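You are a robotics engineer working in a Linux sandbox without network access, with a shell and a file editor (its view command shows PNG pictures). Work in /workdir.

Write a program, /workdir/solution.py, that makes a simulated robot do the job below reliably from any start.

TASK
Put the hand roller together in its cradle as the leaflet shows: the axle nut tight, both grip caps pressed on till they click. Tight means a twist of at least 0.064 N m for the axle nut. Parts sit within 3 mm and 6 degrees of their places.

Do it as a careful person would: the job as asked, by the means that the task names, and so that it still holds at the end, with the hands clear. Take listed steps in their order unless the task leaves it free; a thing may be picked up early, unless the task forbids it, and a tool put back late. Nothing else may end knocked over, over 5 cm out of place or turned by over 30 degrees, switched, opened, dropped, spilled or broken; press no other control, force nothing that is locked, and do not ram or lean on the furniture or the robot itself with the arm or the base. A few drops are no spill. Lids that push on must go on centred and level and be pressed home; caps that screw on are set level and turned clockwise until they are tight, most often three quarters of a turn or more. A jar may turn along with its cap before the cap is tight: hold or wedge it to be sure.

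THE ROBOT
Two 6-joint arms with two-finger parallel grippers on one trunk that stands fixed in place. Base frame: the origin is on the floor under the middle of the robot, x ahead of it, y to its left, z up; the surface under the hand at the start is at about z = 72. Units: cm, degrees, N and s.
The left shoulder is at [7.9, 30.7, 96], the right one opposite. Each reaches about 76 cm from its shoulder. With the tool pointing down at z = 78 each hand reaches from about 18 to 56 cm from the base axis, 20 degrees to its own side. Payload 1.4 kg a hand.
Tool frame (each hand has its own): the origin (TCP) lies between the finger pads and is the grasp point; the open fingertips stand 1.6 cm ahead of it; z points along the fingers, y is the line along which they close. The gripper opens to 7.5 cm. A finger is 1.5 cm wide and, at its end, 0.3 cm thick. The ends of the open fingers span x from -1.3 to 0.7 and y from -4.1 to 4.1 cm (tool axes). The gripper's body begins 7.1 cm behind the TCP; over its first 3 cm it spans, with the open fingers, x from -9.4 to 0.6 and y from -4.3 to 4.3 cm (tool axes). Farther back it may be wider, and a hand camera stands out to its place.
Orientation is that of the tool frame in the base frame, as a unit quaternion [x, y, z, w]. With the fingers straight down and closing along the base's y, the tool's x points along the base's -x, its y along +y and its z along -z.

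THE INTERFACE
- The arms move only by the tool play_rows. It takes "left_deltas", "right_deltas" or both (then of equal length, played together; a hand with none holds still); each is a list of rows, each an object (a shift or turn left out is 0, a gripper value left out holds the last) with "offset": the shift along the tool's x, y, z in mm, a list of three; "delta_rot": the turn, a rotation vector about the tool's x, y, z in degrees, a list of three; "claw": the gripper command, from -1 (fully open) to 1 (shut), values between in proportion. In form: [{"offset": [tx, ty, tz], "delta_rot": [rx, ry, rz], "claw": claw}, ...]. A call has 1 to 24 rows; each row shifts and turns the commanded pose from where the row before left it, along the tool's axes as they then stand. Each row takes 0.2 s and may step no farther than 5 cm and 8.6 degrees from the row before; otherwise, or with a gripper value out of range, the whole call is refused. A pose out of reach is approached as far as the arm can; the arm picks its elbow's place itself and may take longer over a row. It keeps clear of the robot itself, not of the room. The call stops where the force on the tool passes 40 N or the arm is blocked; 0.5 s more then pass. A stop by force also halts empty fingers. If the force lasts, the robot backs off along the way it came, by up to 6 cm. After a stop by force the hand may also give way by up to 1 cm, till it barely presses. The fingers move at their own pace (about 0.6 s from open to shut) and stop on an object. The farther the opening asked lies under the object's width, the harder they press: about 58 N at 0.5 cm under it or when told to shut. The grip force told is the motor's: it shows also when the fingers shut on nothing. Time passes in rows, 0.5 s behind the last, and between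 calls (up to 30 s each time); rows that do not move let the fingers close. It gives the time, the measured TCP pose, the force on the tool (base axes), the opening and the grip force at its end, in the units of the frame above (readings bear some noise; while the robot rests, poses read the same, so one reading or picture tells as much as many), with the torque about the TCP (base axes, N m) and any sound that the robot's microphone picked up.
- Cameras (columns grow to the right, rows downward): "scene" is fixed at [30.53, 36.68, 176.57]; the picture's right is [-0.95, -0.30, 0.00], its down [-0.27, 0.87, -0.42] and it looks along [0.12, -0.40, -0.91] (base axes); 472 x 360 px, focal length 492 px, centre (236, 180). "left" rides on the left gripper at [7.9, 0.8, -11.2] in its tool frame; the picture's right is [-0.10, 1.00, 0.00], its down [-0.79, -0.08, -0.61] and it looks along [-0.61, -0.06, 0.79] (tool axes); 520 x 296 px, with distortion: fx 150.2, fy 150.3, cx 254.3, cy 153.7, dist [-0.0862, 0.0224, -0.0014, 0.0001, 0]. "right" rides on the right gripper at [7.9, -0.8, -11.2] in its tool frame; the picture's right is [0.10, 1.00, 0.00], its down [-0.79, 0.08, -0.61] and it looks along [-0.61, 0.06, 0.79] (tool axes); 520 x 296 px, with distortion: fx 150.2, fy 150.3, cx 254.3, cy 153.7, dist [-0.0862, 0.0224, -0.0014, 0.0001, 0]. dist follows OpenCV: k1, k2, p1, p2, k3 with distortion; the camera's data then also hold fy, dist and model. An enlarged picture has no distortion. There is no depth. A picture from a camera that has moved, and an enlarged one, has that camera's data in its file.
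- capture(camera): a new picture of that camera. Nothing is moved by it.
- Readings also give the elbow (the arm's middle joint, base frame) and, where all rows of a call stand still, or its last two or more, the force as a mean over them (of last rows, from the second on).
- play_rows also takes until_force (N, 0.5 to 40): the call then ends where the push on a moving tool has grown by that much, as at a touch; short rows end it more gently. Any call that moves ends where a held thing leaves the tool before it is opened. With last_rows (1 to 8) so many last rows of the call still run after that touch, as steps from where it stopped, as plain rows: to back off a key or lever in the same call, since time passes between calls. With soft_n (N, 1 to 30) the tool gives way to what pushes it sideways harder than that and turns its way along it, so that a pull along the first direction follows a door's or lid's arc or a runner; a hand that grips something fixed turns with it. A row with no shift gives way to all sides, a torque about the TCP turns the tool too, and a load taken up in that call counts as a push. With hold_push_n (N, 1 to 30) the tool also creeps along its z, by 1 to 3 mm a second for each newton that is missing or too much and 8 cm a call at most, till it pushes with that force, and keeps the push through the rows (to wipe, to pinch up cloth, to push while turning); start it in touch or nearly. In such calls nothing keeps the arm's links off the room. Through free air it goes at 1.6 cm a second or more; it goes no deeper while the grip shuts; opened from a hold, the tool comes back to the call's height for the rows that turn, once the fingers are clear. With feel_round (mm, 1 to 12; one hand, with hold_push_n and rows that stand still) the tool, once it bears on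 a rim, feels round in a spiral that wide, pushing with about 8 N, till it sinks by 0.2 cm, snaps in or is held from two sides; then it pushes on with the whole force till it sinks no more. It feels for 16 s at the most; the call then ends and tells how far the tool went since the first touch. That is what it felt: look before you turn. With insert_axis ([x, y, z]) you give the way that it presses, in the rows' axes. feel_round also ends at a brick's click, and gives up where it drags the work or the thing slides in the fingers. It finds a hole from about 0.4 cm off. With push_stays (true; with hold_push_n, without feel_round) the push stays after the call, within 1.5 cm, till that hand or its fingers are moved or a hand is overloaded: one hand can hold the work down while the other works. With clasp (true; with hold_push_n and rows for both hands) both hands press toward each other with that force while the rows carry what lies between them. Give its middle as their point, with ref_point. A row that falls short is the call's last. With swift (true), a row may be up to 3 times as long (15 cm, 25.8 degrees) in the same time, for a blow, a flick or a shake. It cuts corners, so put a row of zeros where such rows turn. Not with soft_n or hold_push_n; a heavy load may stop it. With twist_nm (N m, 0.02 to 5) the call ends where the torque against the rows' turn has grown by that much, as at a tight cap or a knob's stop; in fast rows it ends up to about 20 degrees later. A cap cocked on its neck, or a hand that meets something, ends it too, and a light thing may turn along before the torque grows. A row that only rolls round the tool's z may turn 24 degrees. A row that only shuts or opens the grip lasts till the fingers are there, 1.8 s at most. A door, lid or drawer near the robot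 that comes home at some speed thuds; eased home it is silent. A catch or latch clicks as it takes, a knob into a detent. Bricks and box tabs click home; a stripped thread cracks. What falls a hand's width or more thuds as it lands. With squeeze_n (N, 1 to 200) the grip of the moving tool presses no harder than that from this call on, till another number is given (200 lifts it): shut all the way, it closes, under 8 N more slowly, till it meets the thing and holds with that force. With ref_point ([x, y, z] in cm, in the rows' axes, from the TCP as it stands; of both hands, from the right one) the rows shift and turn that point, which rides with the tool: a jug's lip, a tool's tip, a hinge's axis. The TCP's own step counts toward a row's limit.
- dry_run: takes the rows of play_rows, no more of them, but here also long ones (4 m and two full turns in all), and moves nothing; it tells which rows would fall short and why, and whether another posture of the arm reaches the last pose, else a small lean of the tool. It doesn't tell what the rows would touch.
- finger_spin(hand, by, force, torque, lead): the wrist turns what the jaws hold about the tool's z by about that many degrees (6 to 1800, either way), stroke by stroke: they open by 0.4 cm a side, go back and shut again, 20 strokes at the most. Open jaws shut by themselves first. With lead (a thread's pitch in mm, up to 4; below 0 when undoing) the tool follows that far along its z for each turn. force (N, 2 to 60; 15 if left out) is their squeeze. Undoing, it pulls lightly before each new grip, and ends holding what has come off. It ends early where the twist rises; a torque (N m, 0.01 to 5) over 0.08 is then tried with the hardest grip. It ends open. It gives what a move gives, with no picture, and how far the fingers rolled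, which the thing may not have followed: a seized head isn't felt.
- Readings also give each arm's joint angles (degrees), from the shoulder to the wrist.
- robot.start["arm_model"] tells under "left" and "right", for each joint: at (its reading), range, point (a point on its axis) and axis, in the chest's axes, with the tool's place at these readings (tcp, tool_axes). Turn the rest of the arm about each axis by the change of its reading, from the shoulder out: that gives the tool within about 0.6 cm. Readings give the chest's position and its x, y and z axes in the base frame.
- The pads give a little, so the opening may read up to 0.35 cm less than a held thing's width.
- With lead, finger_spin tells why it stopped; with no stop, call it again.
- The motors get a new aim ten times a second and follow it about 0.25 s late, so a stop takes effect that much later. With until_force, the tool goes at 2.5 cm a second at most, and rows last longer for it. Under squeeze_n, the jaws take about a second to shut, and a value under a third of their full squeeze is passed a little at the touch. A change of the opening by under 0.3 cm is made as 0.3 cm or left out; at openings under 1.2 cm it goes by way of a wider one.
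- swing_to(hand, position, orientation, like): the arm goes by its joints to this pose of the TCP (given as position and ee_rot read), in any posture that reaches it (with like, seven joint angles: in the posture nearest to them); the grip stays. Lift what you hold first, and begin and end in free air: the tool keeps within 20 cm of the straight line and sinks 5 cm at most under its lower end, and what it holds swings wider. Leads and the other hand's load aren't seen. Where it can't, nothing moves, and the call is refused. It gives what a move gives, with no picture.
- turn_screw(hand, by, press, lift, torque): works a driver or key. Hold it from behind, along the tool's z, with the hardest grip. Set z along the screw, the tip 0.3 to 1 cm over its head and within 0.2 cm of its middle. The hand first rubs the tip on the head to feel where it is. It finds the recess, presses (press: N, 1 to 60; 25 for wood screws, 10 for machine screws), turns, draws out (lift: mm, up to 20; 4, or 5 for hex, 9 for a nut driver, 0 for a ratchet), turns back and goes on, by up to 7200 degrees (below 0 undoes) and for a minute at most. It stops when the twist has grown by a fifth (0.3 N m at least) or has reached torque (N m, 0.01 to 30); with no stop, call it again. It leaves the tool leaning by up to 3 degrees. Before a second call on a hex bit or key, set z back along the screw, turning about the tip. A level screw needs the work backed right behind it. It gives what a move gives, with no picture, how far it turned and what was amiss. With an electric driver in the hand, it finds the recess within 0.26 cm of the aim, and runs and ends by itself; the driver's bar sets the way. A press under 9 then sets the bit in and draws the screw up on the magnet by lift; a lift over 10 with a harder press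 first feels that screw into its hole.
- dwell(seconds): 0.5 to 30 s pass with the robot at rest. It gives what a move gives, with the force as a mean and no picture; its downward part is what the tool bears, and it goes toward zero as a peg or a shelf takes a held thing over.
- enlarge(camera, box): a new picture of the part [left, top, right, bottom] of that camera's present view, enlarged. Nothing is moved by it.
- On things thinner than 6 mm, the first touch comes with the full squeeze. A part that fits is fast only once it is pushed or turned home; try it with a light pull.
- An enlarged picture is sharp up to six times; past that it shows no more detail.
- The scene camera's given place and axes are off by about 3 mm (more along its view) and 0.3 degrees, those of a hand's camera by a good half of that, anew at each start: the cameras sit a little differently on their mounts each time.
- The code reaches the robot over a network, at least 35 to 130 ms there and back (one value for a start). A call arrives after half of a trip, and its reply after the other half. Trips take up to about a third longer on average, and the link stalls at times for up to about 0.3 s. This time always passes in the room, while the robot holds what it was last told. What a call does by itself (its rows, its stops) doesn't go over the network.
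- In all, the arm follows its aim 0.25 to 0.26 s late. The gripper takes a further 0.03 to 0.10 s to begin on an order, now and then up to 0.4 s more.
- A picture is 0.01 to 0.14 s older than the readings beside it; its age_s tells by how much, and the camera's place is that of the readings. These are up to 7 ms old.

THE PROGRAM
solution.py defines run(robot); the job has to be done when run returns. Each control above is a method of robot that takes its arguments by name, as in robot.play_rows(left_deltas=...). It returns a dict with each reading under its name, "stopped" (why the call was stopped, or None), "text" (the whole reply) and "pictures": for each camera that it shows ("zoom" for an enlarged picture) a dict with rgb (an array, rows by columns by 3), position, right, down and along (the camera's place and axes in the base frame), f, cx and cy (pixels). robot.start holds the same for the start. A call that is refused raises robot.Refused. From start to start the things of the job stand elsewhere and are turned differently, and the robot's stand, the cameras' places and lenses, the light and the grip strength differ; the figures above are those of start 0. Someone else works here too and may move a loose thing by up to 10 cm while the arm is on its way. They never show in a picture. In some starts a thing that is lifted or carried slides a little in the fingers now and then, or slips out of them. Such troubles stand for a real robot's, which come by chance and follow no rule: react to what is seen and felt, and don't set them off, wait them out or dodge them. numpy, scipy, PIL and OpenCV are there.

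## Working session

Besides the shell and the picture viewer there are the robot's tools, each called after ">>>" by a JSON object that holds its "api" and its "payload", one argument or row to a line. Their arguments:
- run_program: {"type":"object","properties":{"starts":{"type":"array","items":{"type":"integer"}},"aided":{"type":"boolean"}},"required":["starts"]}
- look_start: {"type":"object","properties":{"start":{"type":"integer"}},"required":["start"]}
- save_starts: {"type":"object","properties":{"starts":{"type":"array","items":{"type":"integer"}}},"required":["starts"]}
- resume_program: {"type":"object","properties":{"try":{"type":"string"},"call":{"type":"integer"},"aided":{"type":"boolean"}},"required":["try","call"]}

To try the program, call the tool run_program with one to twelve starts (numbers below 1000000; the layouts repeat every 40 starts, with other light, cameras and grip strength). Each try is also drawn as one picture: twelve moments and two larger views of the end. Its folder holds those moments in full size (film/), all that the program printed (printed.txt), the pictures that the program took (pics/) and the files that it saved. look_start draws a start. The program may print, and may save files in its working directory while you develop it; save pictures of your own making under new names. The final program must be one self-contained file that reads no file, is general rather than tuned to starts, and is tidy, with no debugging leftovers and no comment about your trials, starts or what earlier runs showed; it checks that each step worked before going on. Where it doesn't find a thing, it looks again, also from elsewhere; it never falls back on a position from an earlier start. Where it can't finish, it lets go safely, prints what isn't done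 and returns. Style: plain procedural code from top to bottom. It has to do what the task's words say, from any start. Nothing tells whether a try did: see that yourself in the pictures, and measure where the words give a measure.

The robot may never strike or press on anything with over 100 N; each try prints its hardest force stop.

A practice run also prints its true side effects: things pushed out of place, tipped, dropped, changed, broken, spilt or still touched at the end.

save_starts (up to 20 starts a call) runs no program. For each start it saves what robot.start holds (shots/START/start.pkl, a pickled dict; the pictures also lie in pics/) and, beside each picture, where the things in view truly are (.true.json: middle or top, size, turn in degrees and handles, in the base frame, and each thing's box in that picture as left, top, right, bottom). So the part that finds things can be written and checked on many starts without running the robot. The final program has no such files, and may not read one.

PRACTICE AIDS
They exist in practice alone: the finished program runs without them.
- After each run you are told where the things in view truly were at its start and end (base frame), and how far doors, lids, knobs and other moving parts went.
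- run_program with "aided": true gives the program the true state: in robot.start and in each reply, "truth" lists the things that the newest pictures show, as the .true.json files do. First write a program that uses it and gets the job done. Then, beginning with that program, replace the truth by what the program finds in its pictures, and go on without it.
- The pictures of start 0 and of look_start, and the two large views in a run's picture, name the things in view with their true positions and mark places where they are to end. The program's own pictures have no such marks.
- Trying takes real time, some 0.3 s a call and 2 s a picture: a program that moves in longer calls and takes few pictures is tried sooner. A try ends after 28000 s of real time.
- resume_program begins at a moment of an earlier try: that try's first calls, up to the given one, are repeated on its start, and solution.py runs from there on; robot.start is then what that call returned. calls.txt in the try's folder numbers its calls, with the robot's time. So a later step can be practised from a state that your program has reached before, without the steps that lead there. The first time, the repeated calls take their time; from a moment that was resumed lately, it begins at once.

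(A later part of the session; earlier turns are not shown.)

```bash
cd /workdir; cat src/e_move.py src/f_plan.py
```

```text
# ---------------------------------------------------------------- keeping clear of things

BODY_MIDDLE, BODY_HALF = np.array([0.0, 0.0, 82.2]), np.array([16.9, 43.7, 4.6])
ABOVE_LOOSE_THINGS = 8.5


def obstacles(*but):
    return np.concatenate([carry(t["T"], SHAPES[t["kind"]]["skin"]) for name, t in things.items() if name not in but])


def free_space(points):
    """How far a set of points stays from the table, the mat, the robot's body and the leaflet."""
    x, z = points[..., 0], points[..., 2]
    mat = np.maximum(z, (np.abs(points[..., :2]) - MAT_HALF).max(-1))
    body = (np.abs(points + world["origin"] - BODY_MIDDLE) - BODY_HALF).max(-1)
    return np.min([z - TABLE, mat, body, 18.5 + 0.35 * z - x], 0).min(-1)


def gap_to(solids, T, points, middle, half):
    local = carry(inverse(T), points)
    local = local[(np.abs(local - middle) < half + 3).all(1)]
    return distance_to(solids, local).min() if len(local) else 3.0


def part_gap(kind, T, points):
    shape = SHAPES[kind]
    return gap_to(shape["solids"], T, points, shape["middle"], np.ptp(shape["corners"], axis=0) / 2)


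def hand_gap(T, width, points):
    return min(free_space(carry(T, hand_points(width))),
               gap_to(hand_solids(width), T, points, [0, 0, -9.5], np.array([10, 6, 11.5])))


def body_points(hand):
    """The hand and its load, in the tool's frame."""
    arm = arms[hand]
    load = [carry(arm["hold"], SHAPES[things[arm["held"]]["kind"]]["corners"])] if arm["held"] else []
    return np.concatenate([hand_points(arm["width"])] + load)


def clearance(hand, T, points):
    arm = arms[hand]
    gap = min(hand_gap(T, arm["width"], points), free_space(carry(T, body_points(hand))))
    return min(gap, part_gap(things[arm["held"]]["kind"], T @ arm["hold"], points)) if arm["held"] else gap


# ---------------------------------------------------------------- ways through free air

def raised(hand, T, height):
    """The nearest pose in reach at which hand and load are above a height."""
    rise = max(height - carry(T, body_points(hand))[:, 2].min(), 0)
    return within_limits(hand, joints_for(hand, shifted(T, rise * UP))[0])


def detours(hand, start, goal):
    if np.linalg.norm((goal - start)[:2, 3]) < 9:
        yield []
    for height in ABOVE_LOOSE_THINGS + np.array([0.5, 2.5, 4.5, 7, 10, 14]):
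        ends = [raised(hand, T, height) for T in (start, goal)]
        yield ends
        yield [ends[0], raised(hand, within_limits(hand, np.mean([joints_for(hand, T)[0] for T in ends], 0)), height + 2), ends[1]]
    yield []
    for _ in range(150):
        ends = [shifted(T, world["dice"].uniform([-4, -5, 0], [8, 5, 14])) for T in (start, goal)]
        yield [within_limits(hand, joints_for(hand, T)[0] + world["dice"].normal(0, 0.1, 6)) for T in ends]


def route(hand, goal):
    """A way to a pose that keeps clear of everything known, as readings."""
    points, start, goal = obstacles(arms[hand]["held"]), arms[hand]["read"], read_of(hand, goal)
    ends = [(T, clearance(hand, true_of(hand, T), points) - 0.25) for T in (start, goal)]

    def is_clear(T):
        margin = min([1.5] + [gap + 0.15 * np.linalg.norm((T - end)[:3, 3]) for end, gap in ends])
        return clearance(hand, true_of(hand, T), points) > margin

    for via in detours(hand, start, goal):
        stops, path = [start, *via, goal], []
        for A, B in zip(stops, stops[1:]):
            leg = sweep(hand, A, B)
            if not all(map(is_clear, leg)):
                break
            path += leg + leg[-1:]
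        else:
            return path
    raise Trouble("no free way for the %s hand" % hand)


def travel(hand, goal):
    for other in HANDS:
        if other != hand:
            park(other)
    arms[hand]["parked"] = False
    follow(hand, route(hand, goal))


def follow(hand, path):
    reply = play(hand, path)
    if reply["stopped"] or np.linalg.norm((arms[hand]["read"] - path[-1])[:3, 3]) > 3:
        raise Trouble("the %s hand did not get there (%s)" % (hand, reply["stopped"]))


def park(hand):
    if not arms[hand]["parked"]:
        side = 1 if hand == "left" else -1
        follow(hand, route(hand, pose(np.array([29, 41 * side, 97]) - world["origin"], facing(15 * side))))
        arms[hand]["parked"] = True


# ---------------------------------------------------------------- short, exact moves

def glide(hand, goal, step=0.8, **options):
    """Straight to a pose."""
    return play(hand, line(arms[hand]["read"], read_of(hand, goal), step, 4), **options)


def misses(hand, goal, points):
    """How far points of the tool lie from their places, sideways and in height."""
    miss = carry(goal, points) - carry(tool(hand), points)
    return np.linalg.norm(miss[:, :2], axis=1).max(), np.abs(miss[:, 2]).max()


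def nudge(hand, goal, points, gain=0.6, down=0.0):
    """Takes back most of what the soft joints left of the way to a pose, and sinks a little."""
    now = tool(hand)
    pivot = carry(now, points).mean(0)
    return glide(hand, shifted(twisted(now, gain * twist_between(now, goal, pivot), pivot), -down * UP))


def settle(hand, goal, points=np.zeros((1, 3)), sideways=0.06, height=0.1, tries=14):
    for _ in range(tries):
        if np.all(np.array(misses(hand, goal, points)) < (sideways, height)):
            return True
        nudge(hand, goal, points)
    return False


def rise(hand, by):
    goal = shifted(tool(hand), by * UP)
    goal = true_of(hand, within_limits(hand, joints_for(hand, read_of(hand, goal))[0])) if room_left(hand, read_of(hand, goal)) < 0 else goal
    for _ in range(3):
        glide(hand, goal)
        if goal[2, 3] - tool(hand)[2, 3] < 0.5:
            break


def open_to(hand, width):
    play(hand, [arms[hand]["read"]] * 3, claw=1 - 2 * min(width, 7.5) / 7.5, squeeze_n=200)


def shut(hand, squeeze):
    play(hand, [arms[hand]["read"]] * 6, claw=1, squeeze_n=squeeze)
# ---------------------------------------------------------------- grasps
# A grasp is a pose of the tool in the part's frame.  Each kind of part has its
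# grasps, their widths and likings, and the turns that leave the part unchanged.

FINGER_ROOM = 1.3


def about(point, R):
    return pose(point - R @ point, R)


def round_grasps(kind, width, low, high, reversible):
    """Pinches across a cylinder, at every pitch, that take in its near end."""
    poses, likings, long = [], [], high - low > 3
    for pitch in np.arange(-180, 180, 7.5):
        R = facing(0, pitch)
        sense = 1 if R[2, 2] < 1e-6 else -1
        pad = np.array([0.4 * np.sin(np.radians(pitch)) * abs(R[2, 2]) * sense, 0, 0.8 if long else 1.25])
        ahead = -(sense * (np.array([(-0.65, 0, 1.6), (0.55, 0, 1.6)]) - pad) @ R[2]).min()
        depth = (2.0 if long else high - low - 0.22) - ahead
        level = high - depth if sense > 0 else low + depth
        if abs(R[2, 2]) < 0.5 and not long:
            level = (low + high) / 2
        poses.append(pose(level * UP - R @ pad, R))
        likings.append(-0.02 * min(abs(pitch), 180 - abs(pitch)))
    turns = [pose(R=turn("z", a)) for a in range(0, 360, 10)]
    turns += [T @ about(SHAPES[kind]["middle"], turn("x", 180)) for T in turns if reversible]
    return dict(poses=np.array(poses), widths=np.full(len(poses), width), likings=np.array(likings), turns=np.array(turns))


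def bar_grasps(width, places, turns):
    """Pinches across a bar; a leaning pinch holds by friction alone and is the last choice."""
    poses, widths, likings = [], [], []
    for place, liking in places:
        for azimuth in (0, 180):
            for pitch in np.arange(-30, 46, 7.5):
                for lean in (0, -10, 10, -16, 16, -22, 22, -28, 28):
                    R = turn("x", lean) @ facing(azimuth, pitch)
                    poses.append(pose(np.array(place) - R @ [-0.1, 0, 0.9], R))
                    widths.append(width)
                    likings.append(liking - 0.02 * abs(pitch) - (4 + 0.3 * abs(lean)) * (lean != 0))
    return dict(poses=np.array(poses), widths=np.array(widths), likings=np.array(likings), turns=np.array(turns))


GRASPS = dict(
    bush=round_grasps("bush", 3.0, 0, 0.7, False), core=round_grasps("core", 2.5, 0, 7, True),
    sleeve=round_grasps("sleeve", 3.8, 0, 7, True), nut=round_grasps("nut", 2.2, 0, 1, True),
    cap=round_grasps("cap", 1.4, 0, 1, False),
    grip=bar_grasps(2.6, [((x, 0, 1.35), -0.3 * abs(x)) for x in (0, -1.5, 1.5, -3, 3)],
                    [about(SHAPES["grip"]["middle"], R) for R in [np.eye(3)] + [turn(axis, 180) for axis in "xyz"]]),
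    arm=bar_grasps(1.8, [((4.2, 0, 1.3), 0), ((3.8, 0, 1.95), -0.3), ((3.3, 0, 2.7), -1)], [np.eye(4)]))


def rate_grasps(hand, kind, T, lift, chosen):
    """Tool poses for the chosen grasps of a part at T under each of its turns, and the room that the arm has there."""
    grasps = GRASPS[kind]
    poses = T @ grasps["turns"][None] @ grasps["poses"][chosen, None]
    offset = read_of(hand, pose(T[:3, 3], facing(0)))[:3, 3] - T[:3, 3]
    room = np.minimum(*[room_left(hand, poses + pose(offset + z * UP, 0 * np.eye(3)) * [[1], [1], [1], [0]]) for z in (0, lift)])
    fits = room > 0
    points = np.einsum("nij,pj->npi", poses[fits][:, :3, :3], hand_points(grasps["widths"].max() + FINGER_ROOM))
    points += poses[fits][:, None, :3, 3]
    fits[fits] = (free_space(points) > 0.12) & (free_space(points + lift * UP) > 0.12)
    return poses, np.where(fits, np.minimum(room, 3.5), -np.inf)


def usable(hand, T, width, lift, points):
    """Whether the tool can come straight down to a pose."""
    heights = np.arange(0, lift + 0.01, lift / 4)
    return (all(hand_gap(shifted(T, z * UP), width, points) > 0.12 + 0.1 * min(z, 3) for z in heights)
            and all(room_left(hand, read_of(hand, shifted(T, z * UP))) > 0.15 for z in (0, lift)))


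def best_usable(hand, poses, rooms, width, lift, points):
    """The pose with the most room for both the arm and the hand."""
    found = []
    for k in np.argsort(-rooms)[:24]:
        if rooms[k] > 0 and usable(hand, poses[k], width, lift, points):
            q = joints_for(hand, poses[k])[0]
            gap = min(gap_to(hand_solids(width), poses[k], points, [0, 0, -9.5], np.array([10, 6, 11.5])), 1)
            found.append((rooms[k] + 2 * gap - 0.4 * np.abs(q[4:]).sum(), k))
    return poses[max(found)[1]] if found else None


def plan_carry(name, start, end, lift, hands=HANDS):
    """The best way to take a part from one pose to another with a single grasp, or None."""
    kind, points, options = things[name]["kind"], obstacles(name), []
    grasps = GRASPS[kind]
    for hand in hands:
        picks, pick_rooms = rate_grasps(hand, kind, start, 3.0, np.arange(len(grasps["poses"])))
        chosen = np.nonzero(pick_rooms.max(1) > 0)[0]
        places, place_rooms = rate_grasps(hand, kind, end, lift, chosen)
        for n, k in enumerate(chosen):
            worth = 0.5 * pick_rooms[k].max() + place_rooms[n].max() + grasps["likings"][k]
            if np.isfinite(worth):
                options.append((worth, hand, k, picks[k], pick_rooms[k], places[n], place_rooms[n]))
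    for worth, hand, k, picks, pick_rooms, places, place_rooms in sorted(options, key=lambda o: -o[0])[:60]:
        width = grasps["widths"][k]
        place = best_usable(hand, places, place_rooms, width + 0.8, lift, points)
        pick = None if place is None else best_usable(hand, picks, pick_rooms, width + FINGER_ROOM, 3.0, points)
        if pick is not None:
            grasp = grasps["poses"][k]
            return dict(hand=hand, worth=worth, width=width, grasp=grasp, start=pick @ inverse(grasp), end=place @ inverse(grasp))
    return None
```

```bash
cd /workdir; cat src/g_look.py src/h_hands.py
```

```text
# ---------------------------------------------------------------- looking at things

GAZE = 20.0


def middle_of(name):
    return carry(things[name]["T"], SHAPES[things[name]["kind"]]["middle"])


def others_than(*names):
    return [(t["kind"], t["T"]) for name, t in things.items() if name not in names]


def close_up(hand, points):
    """An enlarged picture that just takes in the points."""
    arm = arms[hand]
    lens = dict(T=tool(hand) @ arm["mount"], f=arm["lens"][0], centre=arm["lens"][1])
    pixels = project(lens, points)
    zoom = np.clip(np.min(arm["size"] / (np.ptp(pixels, axis=0) + 14)), 1.3, 6)
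    return snap(hand, zoom, lens["T"][:3, 3] + 15 * rays(lens, (pixels.min(0) + pixels.max(0)) / 2))


def corners_of(name):
    return carry(things[name]["T"], SHAPES[things[name]["kind"]]["corners"])


def viewpoints(hand, target, distance, points):
    """Tool poses from which the camera sees the points, with how good each is."""
    eye, cloud, options = arms[hand]["mount"][:3, 3], obstacles(), []
    ray = turn("y", -GAZE) @ UP
    for azimuth in range(-165, 166, 15):
        for pitch in (-10, 0, 12, 25, 38):
            R = facing(azimuth, pitch)
            T = pose(target - R @ (eye + distance * ray), R)
            room = room_left(hand, T)
            if room > 0.8 and hand_gap(T, 7.5, cloud) > 2:
                hidden = hidden_by(hand_solids(7.5)[:5], T, points, carry(T, eye), 0.5)
                for kind, place in others_than():
                    hidden |= hidden_by(SHAPES[kind]["solids"], place, points, carry(T, eye), -0.1)
                roll = abs(joints_for(hand, T)[0][5])
                options.append((min(room, 2) - 10 * hidden.mean() - 0.04 * abs(pitch - 18) - 0.5 * roll, azimuth, T))
    return options


def two_views(*subjects, distance=21):
    """Close pictures of each set of points, from two sides."""
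    points = np.concatenate([s[np.linspace(0, len(s) - 1, 16).astype(int)] for s in subjects])
    target, pairs = (points.min(0) + points.max(0)) / 2, []
    for hand in HANDS:
        options = viewpoints(hand, target, distance, points)
        pairs += [(a[0] + b[0] + 0.12 * min(b[1] - a[1], 75) + 3 * (not arms[hand]["parked"]), hand, a[2], b[2])
                  for a in options for b in options if 0 < b[1] - a[1] <= 90]
    if not pairs:
        raise Trouble("no place to look from")
    _, hand, *poses = max(pairs, key=lambda pair: pair[0])
    views = []
    for T in sorted(poses, key=lambda T: angle_between(T[:3, 0], tool(hand)[:3, 0])):
        travel(hand, T)
        if arms[hand]["width"] < 7:
            open_to(hand, 7.5)
        look(hand, 1.6, target)
        views += [close_up(hand, subject) for subject in subjects]
    return views


def refit(name, views, shift, degrees, reach=0.2, axes=None):
    """Pose of a thing from pictures, the share of its edges found, and the covariance."""
    kind, T = things[name]["kind"], things[name]["T"]
    spread = spread_of(shift, degrees, np.eye(3) if axes is None else axes)
    if SHAPES[kind]["round"]:
        level = np.eye(6) - np.outer(np.r_[0, 0, 0, T[:3, 2]], np.r_[0, 0, 0, T[:3, 2]]) * 0.999
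        spread = level @ spread @ level
    return fit_shape(views, SHAPES[kind], T, spread, others_than(name, "fixtures"), reach)


# ---------------------------------------------------------------- finding the mat

CRADLED = pose([5.5, 6.0, 0.0], turn("z", -90))


def first_sight(hand):
    """A wide picture, its camera's pose by the mat's grid and outline, and where that puts the mat."""
    side, calibrated = 1 if hand == "left" else -1, False
    arms[hand]["parked"] = False
    for x, y, height in ((38, 22, 20), (42, 14, 17), (34, 26, 17), (46, 24, 19), (40, 30, 15)):
        goal = read_of(hand, pose([x, y * side, height], facing(0)))
        follow(hand, sweep(hand, arms[hand]["read"], goal) + [goal])
        if not calibrated:
            open_to(hand, 4.5)
            calibrated = calibrate_mount(hand)
            open_to(hand, 7.5)
        view = snap(hand, 1.25, carry(tool(hand), [0, 0, 12.0]))
        rough = grid_search(view, 7.2)
        if rough is not None:
            middle = np.r_[mat_middle(view, rough), 0]
            fit = grid_fit(view, shifted(rough, -middle), spread_of(1.0, 2.0))
            if fit is not None:
                return view, fit, middle - twist_between(view["T"], rough, view["tool"][:3, 3])[:3] * [1, 1, 0]
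    raise Trouble("the mat cannot be seen")


def find_mat():
    sights = [first_sight(hand) for hand in HANDS]
    middle = np.mean([sight[2] for sight in sights], 0)
    world["origin"] = world["origin"] + middle
    for hand, (view, fit, _) in zip(HANDS, sights):
        arms[hand]["read"] = shifted(arms[hand]["read"], -middle)
        view.update(T=shifted(view["T"], -middle), tool=shifted(view["tool"], -middle))
        learn_from(view, fit)
        dbg('boot', hand, world["origin"], _ - middle)
    things.update(frame=dict(kind="frame", T=CRADLED), fixtures=dict(kind="fixtures", T=np.eye(4)))


def overview(spots):
    """Pictures from high above these spots of the mat, the nearer hand taking each."""
    views = []
    for hand in sorted(HANDS, key=lambda hand: arms[hand]["parked"]):
        for x, y in spots:
            if (y + world["origin"][1] > 0) != (hand == "left"):
                continue
            target, options = np.array([x, y, 0.0]), []
            for pitch in range(-12, 40, 6):
                for azimuth in range(-45, 46, 15):
                    for distance in (28, 32):
                        R = facing(azimuth, pitch)
                        T = pose(target - R @ (arms[hand]["mount"][:3, 3] + distance * turn("y", -12) @ UP), R)
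                        points = carry(T, hand_points(7.5))
                        if room_left(hand, T) > 1.5 and points[:, 2].min() > 12 and free_space(points) > 2:
                            options.append((abs(pitch + 3) + 0.2 * abs(azimuth) + distance, len(options), T))
            if options:
                travel(hand, min(options)[2])
                views.append(look(hand, 2.1, target))
                dbg_keep(views[-1], 'survey')
    return views
# ---------------------------------------------------------------- picking up and putting on

SQUEEZE = dict(bush=30, core=20, sleeve=3.5, nut=15, cap=12, grip=40, arm=55)
SEARCH = [(0, 0, 0), (0, 0.07, 0), (0, -0.07, 0), (0.07, 0, 0), (-0.07, 0, 0), (0, 0, 0.07), (0, 0, -0.07), (0, 0, 0),
          (0.08, 0.08, 0), (-0.08, -0.08, 0), (0.08, -0.08, 0), (-0.08, 0.08, 0), (0, 0.14, 0), (0, -0.14, 0), (0, 0, 0)]


def moved_with(name, T, plan):
    """Takes a part's new pose, and moves the planned grasp along."""
    plan["start"] = T @ inverse(things[name]["T"]) @ plan["start"]
    things[name]["T"] = T


def pick_up(name, plan):
    hand, kind = plan["hand"], things[name]["kind"]
    travel(hand, shifted(plan["start"] @ plan["grasp"], 3 * UP))
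    open_to(hand, plan["width"] + FINGER_ROOM)
    look(hand, 1.6, middle_of(name))
    view = close_up(hand, corners_of(name))
    T, share, _ = refit(name, [view], (0.2, 0.2, 0.02), (0.5, 0.5, 2), 0.3)
    dbg('hover', name, share, twist_between(things[name]["T"], T) * 10)
    dbg_keep(view, 'hover', name, T)
    if share < 0.5:
        raise Trouble("the %s is not where it was" % name)
    moved_with(name, T, plan)
    goal = plan["start"] @ plan["grasp"]
    for height, sideways in ((1.6, 0.15), (0.5, 0.1), (0, 0.1)):
        glide(hand, shifted(goal, height * UP))
        settle(hand, shifted(goal, height * UP), np.array([[0, 0, 1.2]]), sideways, 0.08 + 0.2 * height)
    dbg('at grasp', twist_between(goal, tool(hand)) * 10, arms[hand]["force"])
    shut(hand, SQUEEZE[kind])
    dbg('shut', arms[hand]["width"], world["reply"][hand + "_grip_force"], arms[hand]["force"])
    look(hand, 1.6, middle_of(name))
    things[name]["T"] = plan["start"]
    view = close_up(hand, corners_of(name))
    T, share, _ = refit(name, [view], (0.15, 0.15, 0.04), (0.5, 0.5, 2), 0.25)
    dbg('in fingers', share, twist_between(things[name]["T"], T) * 10, (inverse(tool(hand)) @ T)[:3, 3])
    dbg_keep(view, 'shut', name, T)
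    arms[hand].update(held=name, hold=inverse(tool(hand)) @ T, held_width=arms[hand]["width"])
    rise(hand, 3)
    check_hold(hand)


def check_hold(hand):
    """Looks whether the part is still in the fingers, and follows it if it has slid."""
    arm = arms[hand]
    name = arm["held"]
    if arm["width"] < arm["held_width"] - 0.6:
        raise Trouble("the %s has slipped out of the fingers" % name)
    now, was = tool(hand), tool(hand) @ arm["hold"]
    things[name]["T"] = was
    view, fits = close_up(hand, corners_of(name)), []
    for slide, swing in [(0, 0), (0.2, 0), (0.4, 0), (0.1, 6), (0.1, -6), (0.3, 12), (0.3, -12)]:
        things[name]["T"] = twisted(was, np.r_[-slide * UP, np.radians(swing) * now[:3, 1]], carry(now, [0, 0, 1]))
        fits.append(refit(name, [view], (0.1, 0.03, 0.1), (0.5, 3, 0.5), 0.25, now[:3, :3]))
        if fits[-1][1] > 0.8:
            break
    T, share, _ = max(fits, key=lambda fit: fit[1])
    change = twist_between(was, T, carry(was, SHAPES[things[name]["kind"]]["middle"]))
    dbg('hold', len(fits), share, change[:3] @ now[:3, :3] * 10, np.degrees(change[3:] @ now[:3, :3]), arm["width"])
    dbg_keep(view, 'hold', name, T)
    if share < 0.4:
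        raise Trouble("the %s has shifted too far in the fingers" % name)
    if np.linalg.norm(change[:3]) > 0.03 or np.linalg.norm(change[3:]) > 0.015:
        arm["hold"] = inverse(now) @ T
    things[name]["T"] = now @ arm["hold"]


def heights_over(hand, goal, points):
    return (carry(tool(hand), points) - carry(goal, points))[:, 2]


def lower(hand, goal, points, to, step):
    """Sinks along the vertical through a pose to a height over it; tells whether it got there without catching."""
    lag = -0.5
    for _ in range(60):
        height = heights_over(hand, goal, points).mean()
        if height < to + 0.06:
            return True
        down = np.clip(height - to, 0.15, step if lag < 0.25 else 0.2)
        nudge(hand, shifted(goal, height * UP), points, 0.35, down)
        sunk = height - heights_over(hand, goal, points).mean()
        lag = max(0.0 if sunk > 0.08 else -0.5, min(lag + down - sunk, 0.3 if sunk > 0.08 else 9))
        dbg('   low %.2f lag %.2f' % (height - sunk, lag), (carry(tool(hand), points) - carry(goal, points))[:, :2].ravel() * 10, arms[hand]["force"])
        if lag > 0.7 or arms[hand]["force"][2] > 6:
            break
    return False


def line_up(hand, goal, points, within):
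    for _ in range(3):
        settle(hand, goal, points, within, 0.15)
        look(hand, 1.6)
        if misses(hand, goal, points)[0] < within + 0.02:
            break
    dbg('lined up', misses(hand, goal, points), dbg_frame(hand))


def feed(hand, seat, holes, gates):
    """Takes the held part through its gates: lines up over each, and backs off to try beside it where it catches."""
    arm, middle = arms[hand], carry(seat, holes).mean(0)
    span, offsets = np.linalg.norm(carry(seat, holes)[0] - middle), iter(SEARCH)
    x, y, swing = next(offsets)
    for entry, passed, within in gates:
        while heights_over(hand, seat @ inverse(arm["hold"]), carry(arm["hold"], holes)).max() > passed + 0.2:
            goal = twisted(seat, np.r_[x, y, 0, 0, 0, swing / max(span, 3)], middle) @ inverse(arm["hold"])
            points = carry(arm["hold"], holes)
            if lower(hand, goal, points, entry + 0.4, 0.6):
                line_up(hand, shifted(goal, (entry + 0.25) * UP), points, within)
                lower(hand, goal, points, passed, 0.2)
            check_hold(hand)
            if heights_over(hand, seat @ inverse(arm["hold"]), carry(arm["hold"], holes)).max() > passed + 0.2:
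                dbg('caught at', heights_over(hand, seat @ inverse(arm["hold"]), carry(arm["hold"], holes)))
                x, y, swing = next(offsets, (None, None, None))
                if x is None:
                    raise Trouble("the %s does not go on" % arm["held"])
                glide(hand, shifted(tool(hand), 1.0 * UP))


def slide_home(hand, seat):
    """Opens the fingers a little, and rattles the part between them for as long as it hangs above its seat."""
    arm = arms[hand]
    name = arm["held"]
    things[name]["T"] = tool(hand) @ arm["hold"]
    open_to(hand, arm["held_width"] + 0.55)
    for _ in range(5):
        if (things[name]["T"] - seat)[2, 3] < 0.35:
            return True
        look(hand, 1.6)
        view = close_up(hand, corners_of(name))
        T, share, _ = refit(name, [view], 0.15, 3, 0.3)
        dbg('hangs?', share, show(T), (T - seat)[2, 3])
        dbg_keep(view, 'hangs', name, T)
        if share < 0.55:
            return True
        things[name]["T"], here = T, arm["read"]
        play(hand, [shifted(here, 0.55 * s * here[:3, 1]) for s in [0.5, 1, 1, 0.5, 0, -0.5, -1, -1, -0.5, 0] * 2])
    return False


def put_on(hand, seat, holes, gates, stop):
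    arm = arms[hand]
    travel(hand, shifted(seat @ inverse(arm["hold"]), (gates[0][0] + 1.6) * UP))
    look(hand, 1.6)
    check_hold(hand)
    feed(hand, seat, holes, gates)
    lower(hand, seat @ inverse(arm["hold"]), carry(arm["hold"], holes), stop, 0.5)
    if not slide_home(hand, seat):
        raise Trouble("the %s hangs above its seat" % arm["held"])


def let_go(hand, lift):
    arm = arms[hand]
    open_to(hand, arm["held_width"] + 1.1)
    arm["held"] = None
    rise(hand, lift)
```

```bash
cd /workdir; cat dev/lib.py dev/main1.py dev/sim.py dev/truth.py dev/view.py dev/log.sh; cat solution.py; nproc; free -g
```

```text
import glob, pickle, sys, time
for _f in sorted(glob.glob('/workdir/src/[a-y]_*.py')):
    exec(compile(open(_f).read(), _f, 'exec'), globals())
np.set_printoptions(precision=2,suppress=True,linewidth=170)
from sheet import sheet
LOG=[]
KEEP=('rgb','T','f','centre','hand','tool','width','fixed')
def keep(v,**tags):
    LOG.append({k:v[k] for k in KEEP if k in v}|tags); return v
def save(): pickle.dump(LOG+[dict(tag='end',truth=list(TRUTH.values()),looks=LOOKS,origin=world['origin'])],open('log.pkl','wb'))
def revive(v):
    return make_view(dict(rgb=v['rgb'],f=v['f'],cx=v['centre'][0]+.5,cy=v['centre'][1]+.5),v['T'])|v
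def load(run): return [revive(v) if 'rgb' in v else v for v in pickle.load(open(f'/workdir/runs/{run}/log.pkl','rb'))]
def rectify(v,o,a,b,ra,rb,res):
    """picture on the plane o + s a + t b; s to the right, t upward"""
    s=np.arange(ra[0],ra[1],res);t=np.arange(rb[1],rb[0],-res)
    P=np.array(o,float)+s[None,:,None]*np.array(a,float)+t[:,None,None]*np.array(b,float)
    im=cv2.remap(v['rgb'],project(v,P).astype(np.float32),None,cv2.INTER_CUBIC)
    for k in np.arange(np.ceil(ra[0]*2),ra[1]*2)/2:
        x=int(round((k-ra[0])/res)); cv2.line(im,(x,im.shape[0]-8),(x,im.shape[0]),(255,255,0),1)
        if k%1==0: cv2.putText(im,'%g'%k,(x-5,im.shape[0]-11),0,0.38,(255,255,0))
    for k in np.arange(np.ceil(rb[0]*2),rb[1]*2)/2:
        y=int(round((rb[1]-k)/res)); cv2.line(im,(0,y),(8,y),(255,255,0),1)
        if k%1==0: cv2.putText(im,'%g'%k,(10,y+4),0,0.38,(255,255,0))
    return im
def dbg(*a): print('%5.0f'%world['reply'].get('time',0),*[('%.2f'%x if isinstance(x,(float,np.floating)) else np.array(x) if isinstance(x,tuple) else x) for x in a],flush=True)
def dbg_keep(v,tag,name=None,T=None):
    keep(v,tag=tag,name=name,fit=T,things={k:dict(t) for k,t in things.items()},time=world['reply'].get('time',0),held=arms[v['hand']]['held'])
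def goto(hand,T):
    c=read_of(hand,T); assert room_left(hand,c)>0,(T,joints_for(hand,c))
    r=play(hand,sweep(hand,arms[hand]['read'],c)+[c])
    if r['stopped']: print('STOP',r['stopped'])
TRUTH={}
def dbg_reply(reply):
    world["reply"] = {**world.get("reply", {}), **reply}
    for t in reply.get('truth') or []: TRUTH[(t['name'],)+tuple(np.round(np.array(t['centre'][:2])/2))]=t
LOOKS=[]
def dbg_look(view,fit): LOOKS.append(np.r_[world['reply'].get('time',0),twist_between(view["T"], fit[0], view["tool"][:3, 3])*[10,10,10,57,57,57]])
def dbg_unfixed(view):
    if not view['fixed']: dbg('UNFIXED'); dbg_keep(view,'unfixed')
def boot(robot):
    wake(robot); find_mat()
def draw(v,things,s=2,others=(),hand=False,crop=None):
    im=cv2.resize(v['rgb'],None,fx=s,fy=s,interpolation=cv2.INTER_CUBIC); im=(255*(im/255.)**0.75).astype(np.uint8)
    P=[]
    for kind,T in things:
        sh=SHAPES[kind] if isinstance(kind,str) else kind
        pts,_=shown_edges(v,sh,T,others); P.append(carry(T,pts))
    if hand: P.append(carry(v['tool'],hand_points(v['width'])))
    for u in (project(v,np.concatenate(P))+0.5)*s-0.5:
        if abs(u).max()<5000: cv2.circle(im,tuple(int(round(x)) for x in u),0 if s<2 else 1,(255,0,255),-1)
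    if crop:
        c=((project(v,np.concatenate(P)).mean(0) if len(np.concatenate(P)) else np.array([260,148]))*s).astype(int); w,h=crop
        x=np.clip(c[0]-w//2,0,im.shape[1]-w);y=np.clip(c[1]-h//2,0,im.shape[0]-h); im=im[y:y+h,x:x+w]
    return im
def show(T): return '%s tilt %.1f yaw %.1f'%(T[:3,3],angle_between(T[:3,2],UP),heading(T[:3,0]))
class Counted:
    def __init__(s,robot,n=0): s._r=robot; s.n=n
    def __getattr__(s,k):
        f=getattr(s._r,k)
        if k in('start','Refused'): return f
        def g(*a,**kw):
            r=f(*a,**kw); s.n+=1; return r
        return g
def checkpoint(tag):
    n=world['robot'].n
    pickle.dump(({k:v for k,v in world.items() if k not in('robot','reply','views')},arms,things),open('state_%d.pkl'%n,'wb')); dbg('CHECKPOINT',tag,n)
def restore(robot,run,n):
    w,a,t=pickle.load(open('/workdir/runs/%s/state_%d.pkl'%(run,n),'rb'))
    world.update(w); arms.update(a); things.update(t); world['robot']=Counted(robot,n); world['reply']={}
    take_in(robot.start)
def dbg_frame(hand):
    n=arms[hand]['held']; things[n]['T']=tool(hand)@arms[hand]['hold']; C=corners_of(n)
    v=close_up(hand,np.r_[C,C-2*UP]); F=things['frame']['T']
    G,s,_=fit_shape([v],SHAPES['frame'],F,spread_of((0.15,.15,.05),0.01),others_than('frame','fixtures'),0.25); dbg_keep(v,'gate','frame',G)
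    return 'frame seen %s %.2f'%((G-F)[:3,3]*10,s)
import sys; sys.path.insert(0,'/workdir/dev')
from sim import *
import os,traceback
START=int(os.getcwd().split('start')[-1])
HOLES={'lower bush':[(0,0,0)],'core':[(0,0,0)],'sleeve':[(0,0,0)],'upper bush':[(0,0,1.5)],'grip':[(-3.4,0,0),(3.4,0,0)],'arm':[(0,0,3.1),(7.8,0,0),(14.6,0,0)],'nut':[(0,0,0)],'near cap':[(0,0,0)],'far cap':[(0,0,0)]}
GATES={'lower bush':[(9.9,.05),(8.5,.05)],'core':[(9.2,.2),(0.8,.06)],'sleeve':[(9.2,.3),(7.0,.05)],'upper bush':[(3.0,.05),(1.5,.05)],'grip':[(3.4,.06)],'arm':[(1.5,.07)],'nut':[(1.2,.05)]}
def inspect(name):
    F=things['frame']['T']
    tips=[carry(F,drum(0.6,z-0.5,z+0.3,x)) for x,z in ((0,AXLE_TOP),(7.8,PIN_TOP),(14.6,PIN_TOP))]
    views=two_views(corners_of('frame'),*tips,distance=22)
    T,share,cov=refit('frame',views,0.1,0.5); dbg('frame',share,show(T),carry(T,[0,0,10.2]),carry(T,[7.8,0,6.8]),carry(T,[14.6,0,6.8]))
    for v in views: dbg_keep(v,'two','frame',T)
    things['frame']['T']=T
    if name:
        T,share,cov=refit(name,views[::4],0.2,2,0.3); dbg('seated',name,share,show(inverse(things['frame']['T'])@T)); things[name]['T']=T
        if share<0.5: raise Trouble('not seated')
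def main(robot):
    boot(Counted(robot))
    things.update(things_from(truth(START%40),np.r_[BOARD[START%40],72.6])); things['frame']=dict(kind='frame',T=FRAME); things['fixtures']=dict(kind='fixtures',T=np.eye(4))
    inspect(None)
    for n in list(SEAT)[:6]:
        checkpoint(n)
        stop=2.4 if n=='lower bush' else 0.1
        p=plan_carry(n,things[n]['T'],shifted(things['frame']['T']@SEAT[n],stop*UP),GATES[n][0][0]+1.6-stop)
        dbg('PLAN',n,p['hand'],desc(p['start']@p['grasp']),desc(p['end']@p['grasp']))
        pick_up(n,p)
        seat=shifted(p['end'],-stop*UP)
        holes=carry(inverse(seat)@things['frame']['T']@SEAT[n],HOLES[n])
        put_on(p['hand'],seat,holes,GATES[n],stop)
        let_go(p['hand'],max(2.5,11.5-tool(p['hand'])[2,3]))
        things[n]['T']=seat
        inspect(n)
    checkpoint('nut')
def run(robot):
    try: main(robot)
    except Exception: traceback.print_exc(file=sys.stdout)
    save(); print('\n'*40)
from lib import *
from truth import truth,BOARD
def things_from(tr,origin):
    out={}; caps=0
    for t in tr:
        k=t['name'].split()[-1]
        if k in('board','leaflet','frame'): continue
        R=turn('z',t['yaw'])@turn('x',t.get('tilt',0) if t.get('tilt',0)>45 else 0)
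        name=k
        if k=='bush': name='upper bush' if t.get('tilt',0)>90 else 'lower bush'
        if k=='cap': name=('near cap','far cap')[caps]; caps+=1
        out[name]=dict(kind=k,T=pose(np.array(t['centre'])-origin-R@SHAPES[k]['middle'],R))
    return out
FRAME=pose([5.5,6,0],turn('z',-90))
SEAT={'lower bush':pose([0,0,.3]),'core':pose([0,0,1.]),'sleeve':pose([0,0,1.]),'upper bush':pose([0,0,8.7],turn('x',180)),'grip':pose([11.2,0,3.4]),'arm':pose([0,0,5.6]),'nut':pose([0,0,9.0]),'near cap':pose([7.8,0,5.9]),'far cap':pose([14.6,0,5.9])}
LIFT={'lower bush':9,'core':10.5,'sleeve':10.5,'upper bush':4.5,'grip':4.6,'arm':2.8,'nut':2.6,'near cap':2.4,'far cap':2.4}
def setup(s):
    world.update(origin=np.r_[BOARD[s],72.6],dice=np.random.default_rng(0))
    for h,sd in zip(HANDS,(1,-1)):
        arms[h]=dict(read=pose(np.array([29,41*sd,97])-world['origin'],facing(15*sd)),play=0,model=MODEL_MEAN.copy(),held=None,width=7.5,parked=True)
    things.clear(); things.update(things_from(truth(s),world['origin'])); things['frame']=dict(kind='frame',T=FRAME); things['fixtures']=dict(kind='fixtures',T=np.eye(4))
def desc(T): 
    return 'dir %s x%.0f'%(T[:3,2],heading(-T[:3,0]))
if __name__=='__main__':
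  for s in map(int,sys.argv[1:]):
    setup(s); print('start',s,BOARD[s])
    for n in SEAT:
        if n not in things: continue
        t=time.time(); end=shifted(FRAME@SEAT[n],[0,0,2.4 if n=='lower bush' else 0.05]); p=plan_carry(n,things[n]['T'],end,LIFT[n])
        print(' ',n,things[n]['T'][:2,3]+world['origin'][:2],'%.1fs'%(time.time()-t),p and (p['hand'],round(float(p['worth']),1),desc(p['start']@p['grasp']),desc(p['end']@p['grasp'])))
        things[n]['T']=FRAME@SEAT[n]
import json,glob,numpy as np
BOARD={0:(52.5,3),1:(47.5,8),2:(37.5,3),5:(37.5,3),3:(57.5,3),4:(47.5,13),17:(47.5,13),6:(57.5,-2),9:(57.5,-2),7:(52.5,13),8:(57.5,-7),10:(42.5,-2),14:(42.5,-2),15:(42.5,-2),11:(52.5,8),16:(52.5,8),18:(52.5,8),12:(52.5,3),19:(52.5,3),13:(47.5,-7)}
def truth(s):
    out=[]
    for f in sorted(glob.glob(f'/workdir/shots/{s}/pics/*.true.json')):
        for t in json.load(open(f))['things']:
            if not any(o['name']==t['name'] and o['centre']==t['centre'] for o in out): out.append(t)
    return out
if __name__=='__main__':
    for s in range(20):
        T=truth(s); b=BOARD[s]
        print(s,'board',np.round(b,1),' | '.join('%s %.0f,%.0f%s%s'%(t['name'].split()[-1],t['centre'][0]-b[0],t['centre'][1]-b[1],' y%d'%t['yaw'] if t['name'] in('side arm','wooden grip') else '',' T%d'%t['tilt'] if t['tilt'] else '') for t in T if t['name'] not in('project board','roller frame')))
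from lib import *
run=sys.argv[1]; tags=sys.argv[2].split(','); names=sys.argv[3].split(',') if len(sys.argv)>3 and sys.argv[3] else None
L=[v for v in load(run) if v['tag'] in tags and (names is None or v.get('name') in names)]
if len(sys.argv)>4: L=eval('L[%s]'%sys.argv[4])
ims=[]
for v in L:
    th=[(v['things'][v['name']]['kind'],v['fit'])] if v.get('name') else [(t['kind'],t['T']) for t in v.get('things',{}).values() if t['kind']!='fixtures']
    oth=[(t['kind'],t['T']) for k,t in v.get('things',{}).items() if k not in(v.get('name'),'fixtures')] if v.get('name') else ()
    im=draw(v,th,s=1,others=oth) if th else v['rgb'].copy(); cv2.putText(im,'%s %s %.0f'%(v['tag'],v.get('name'),v.get('time',0)),(3,12),0,0.45,(255,255,0)); ims.append(im)
print(len(ims)); sheet(ims[:12],'/workdir/pics/a.png',3)
#!/bin/bash
# log.sh run [grep -v pattern]
grep -v "^$" /workdir/runs/$1/printed.txt | grep -Ev "${2:-   low}" | sed 's/  */ /g; s/\[ /[/g; s/ \]/]/g' | cut -c1-${3:-150}
import sys; sys.path.insert(0,'/workdir/dev')
from lib import *
def run(robot):
    world['origin']=np.zeros(3)
    def p(r):
        q=np.radians(np.array(r['right_joint angles'])[[0,1,3,4,5,6]]-[0,0,0,0,90,0])
        print(r.get('time'),r['right_position'],r['right_joint angles'],r['right_contact_force'],r['right_elbow'],r['chest position'],chain('right',q)[0][:3,3],np.degrees(joints_for('right',read_pose(r,'right'))[0]))
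    p(robot.start)
    robot.enlarge(camera='right',box=[150,50,400,200])
    for k in range(5): p(robot.dwell(seconds=0.5))
    robot.enlarge(camera='right',box=[150,50,400,200])
    p(robot.dwell(seconds=3))
    robot.enlarge(camera='right',box=[150,50,400,200])
2
               total        used        free      shared  buff/cache   available
Mem:               3           0           3           0           0           3
Swap:              0           0           0
```

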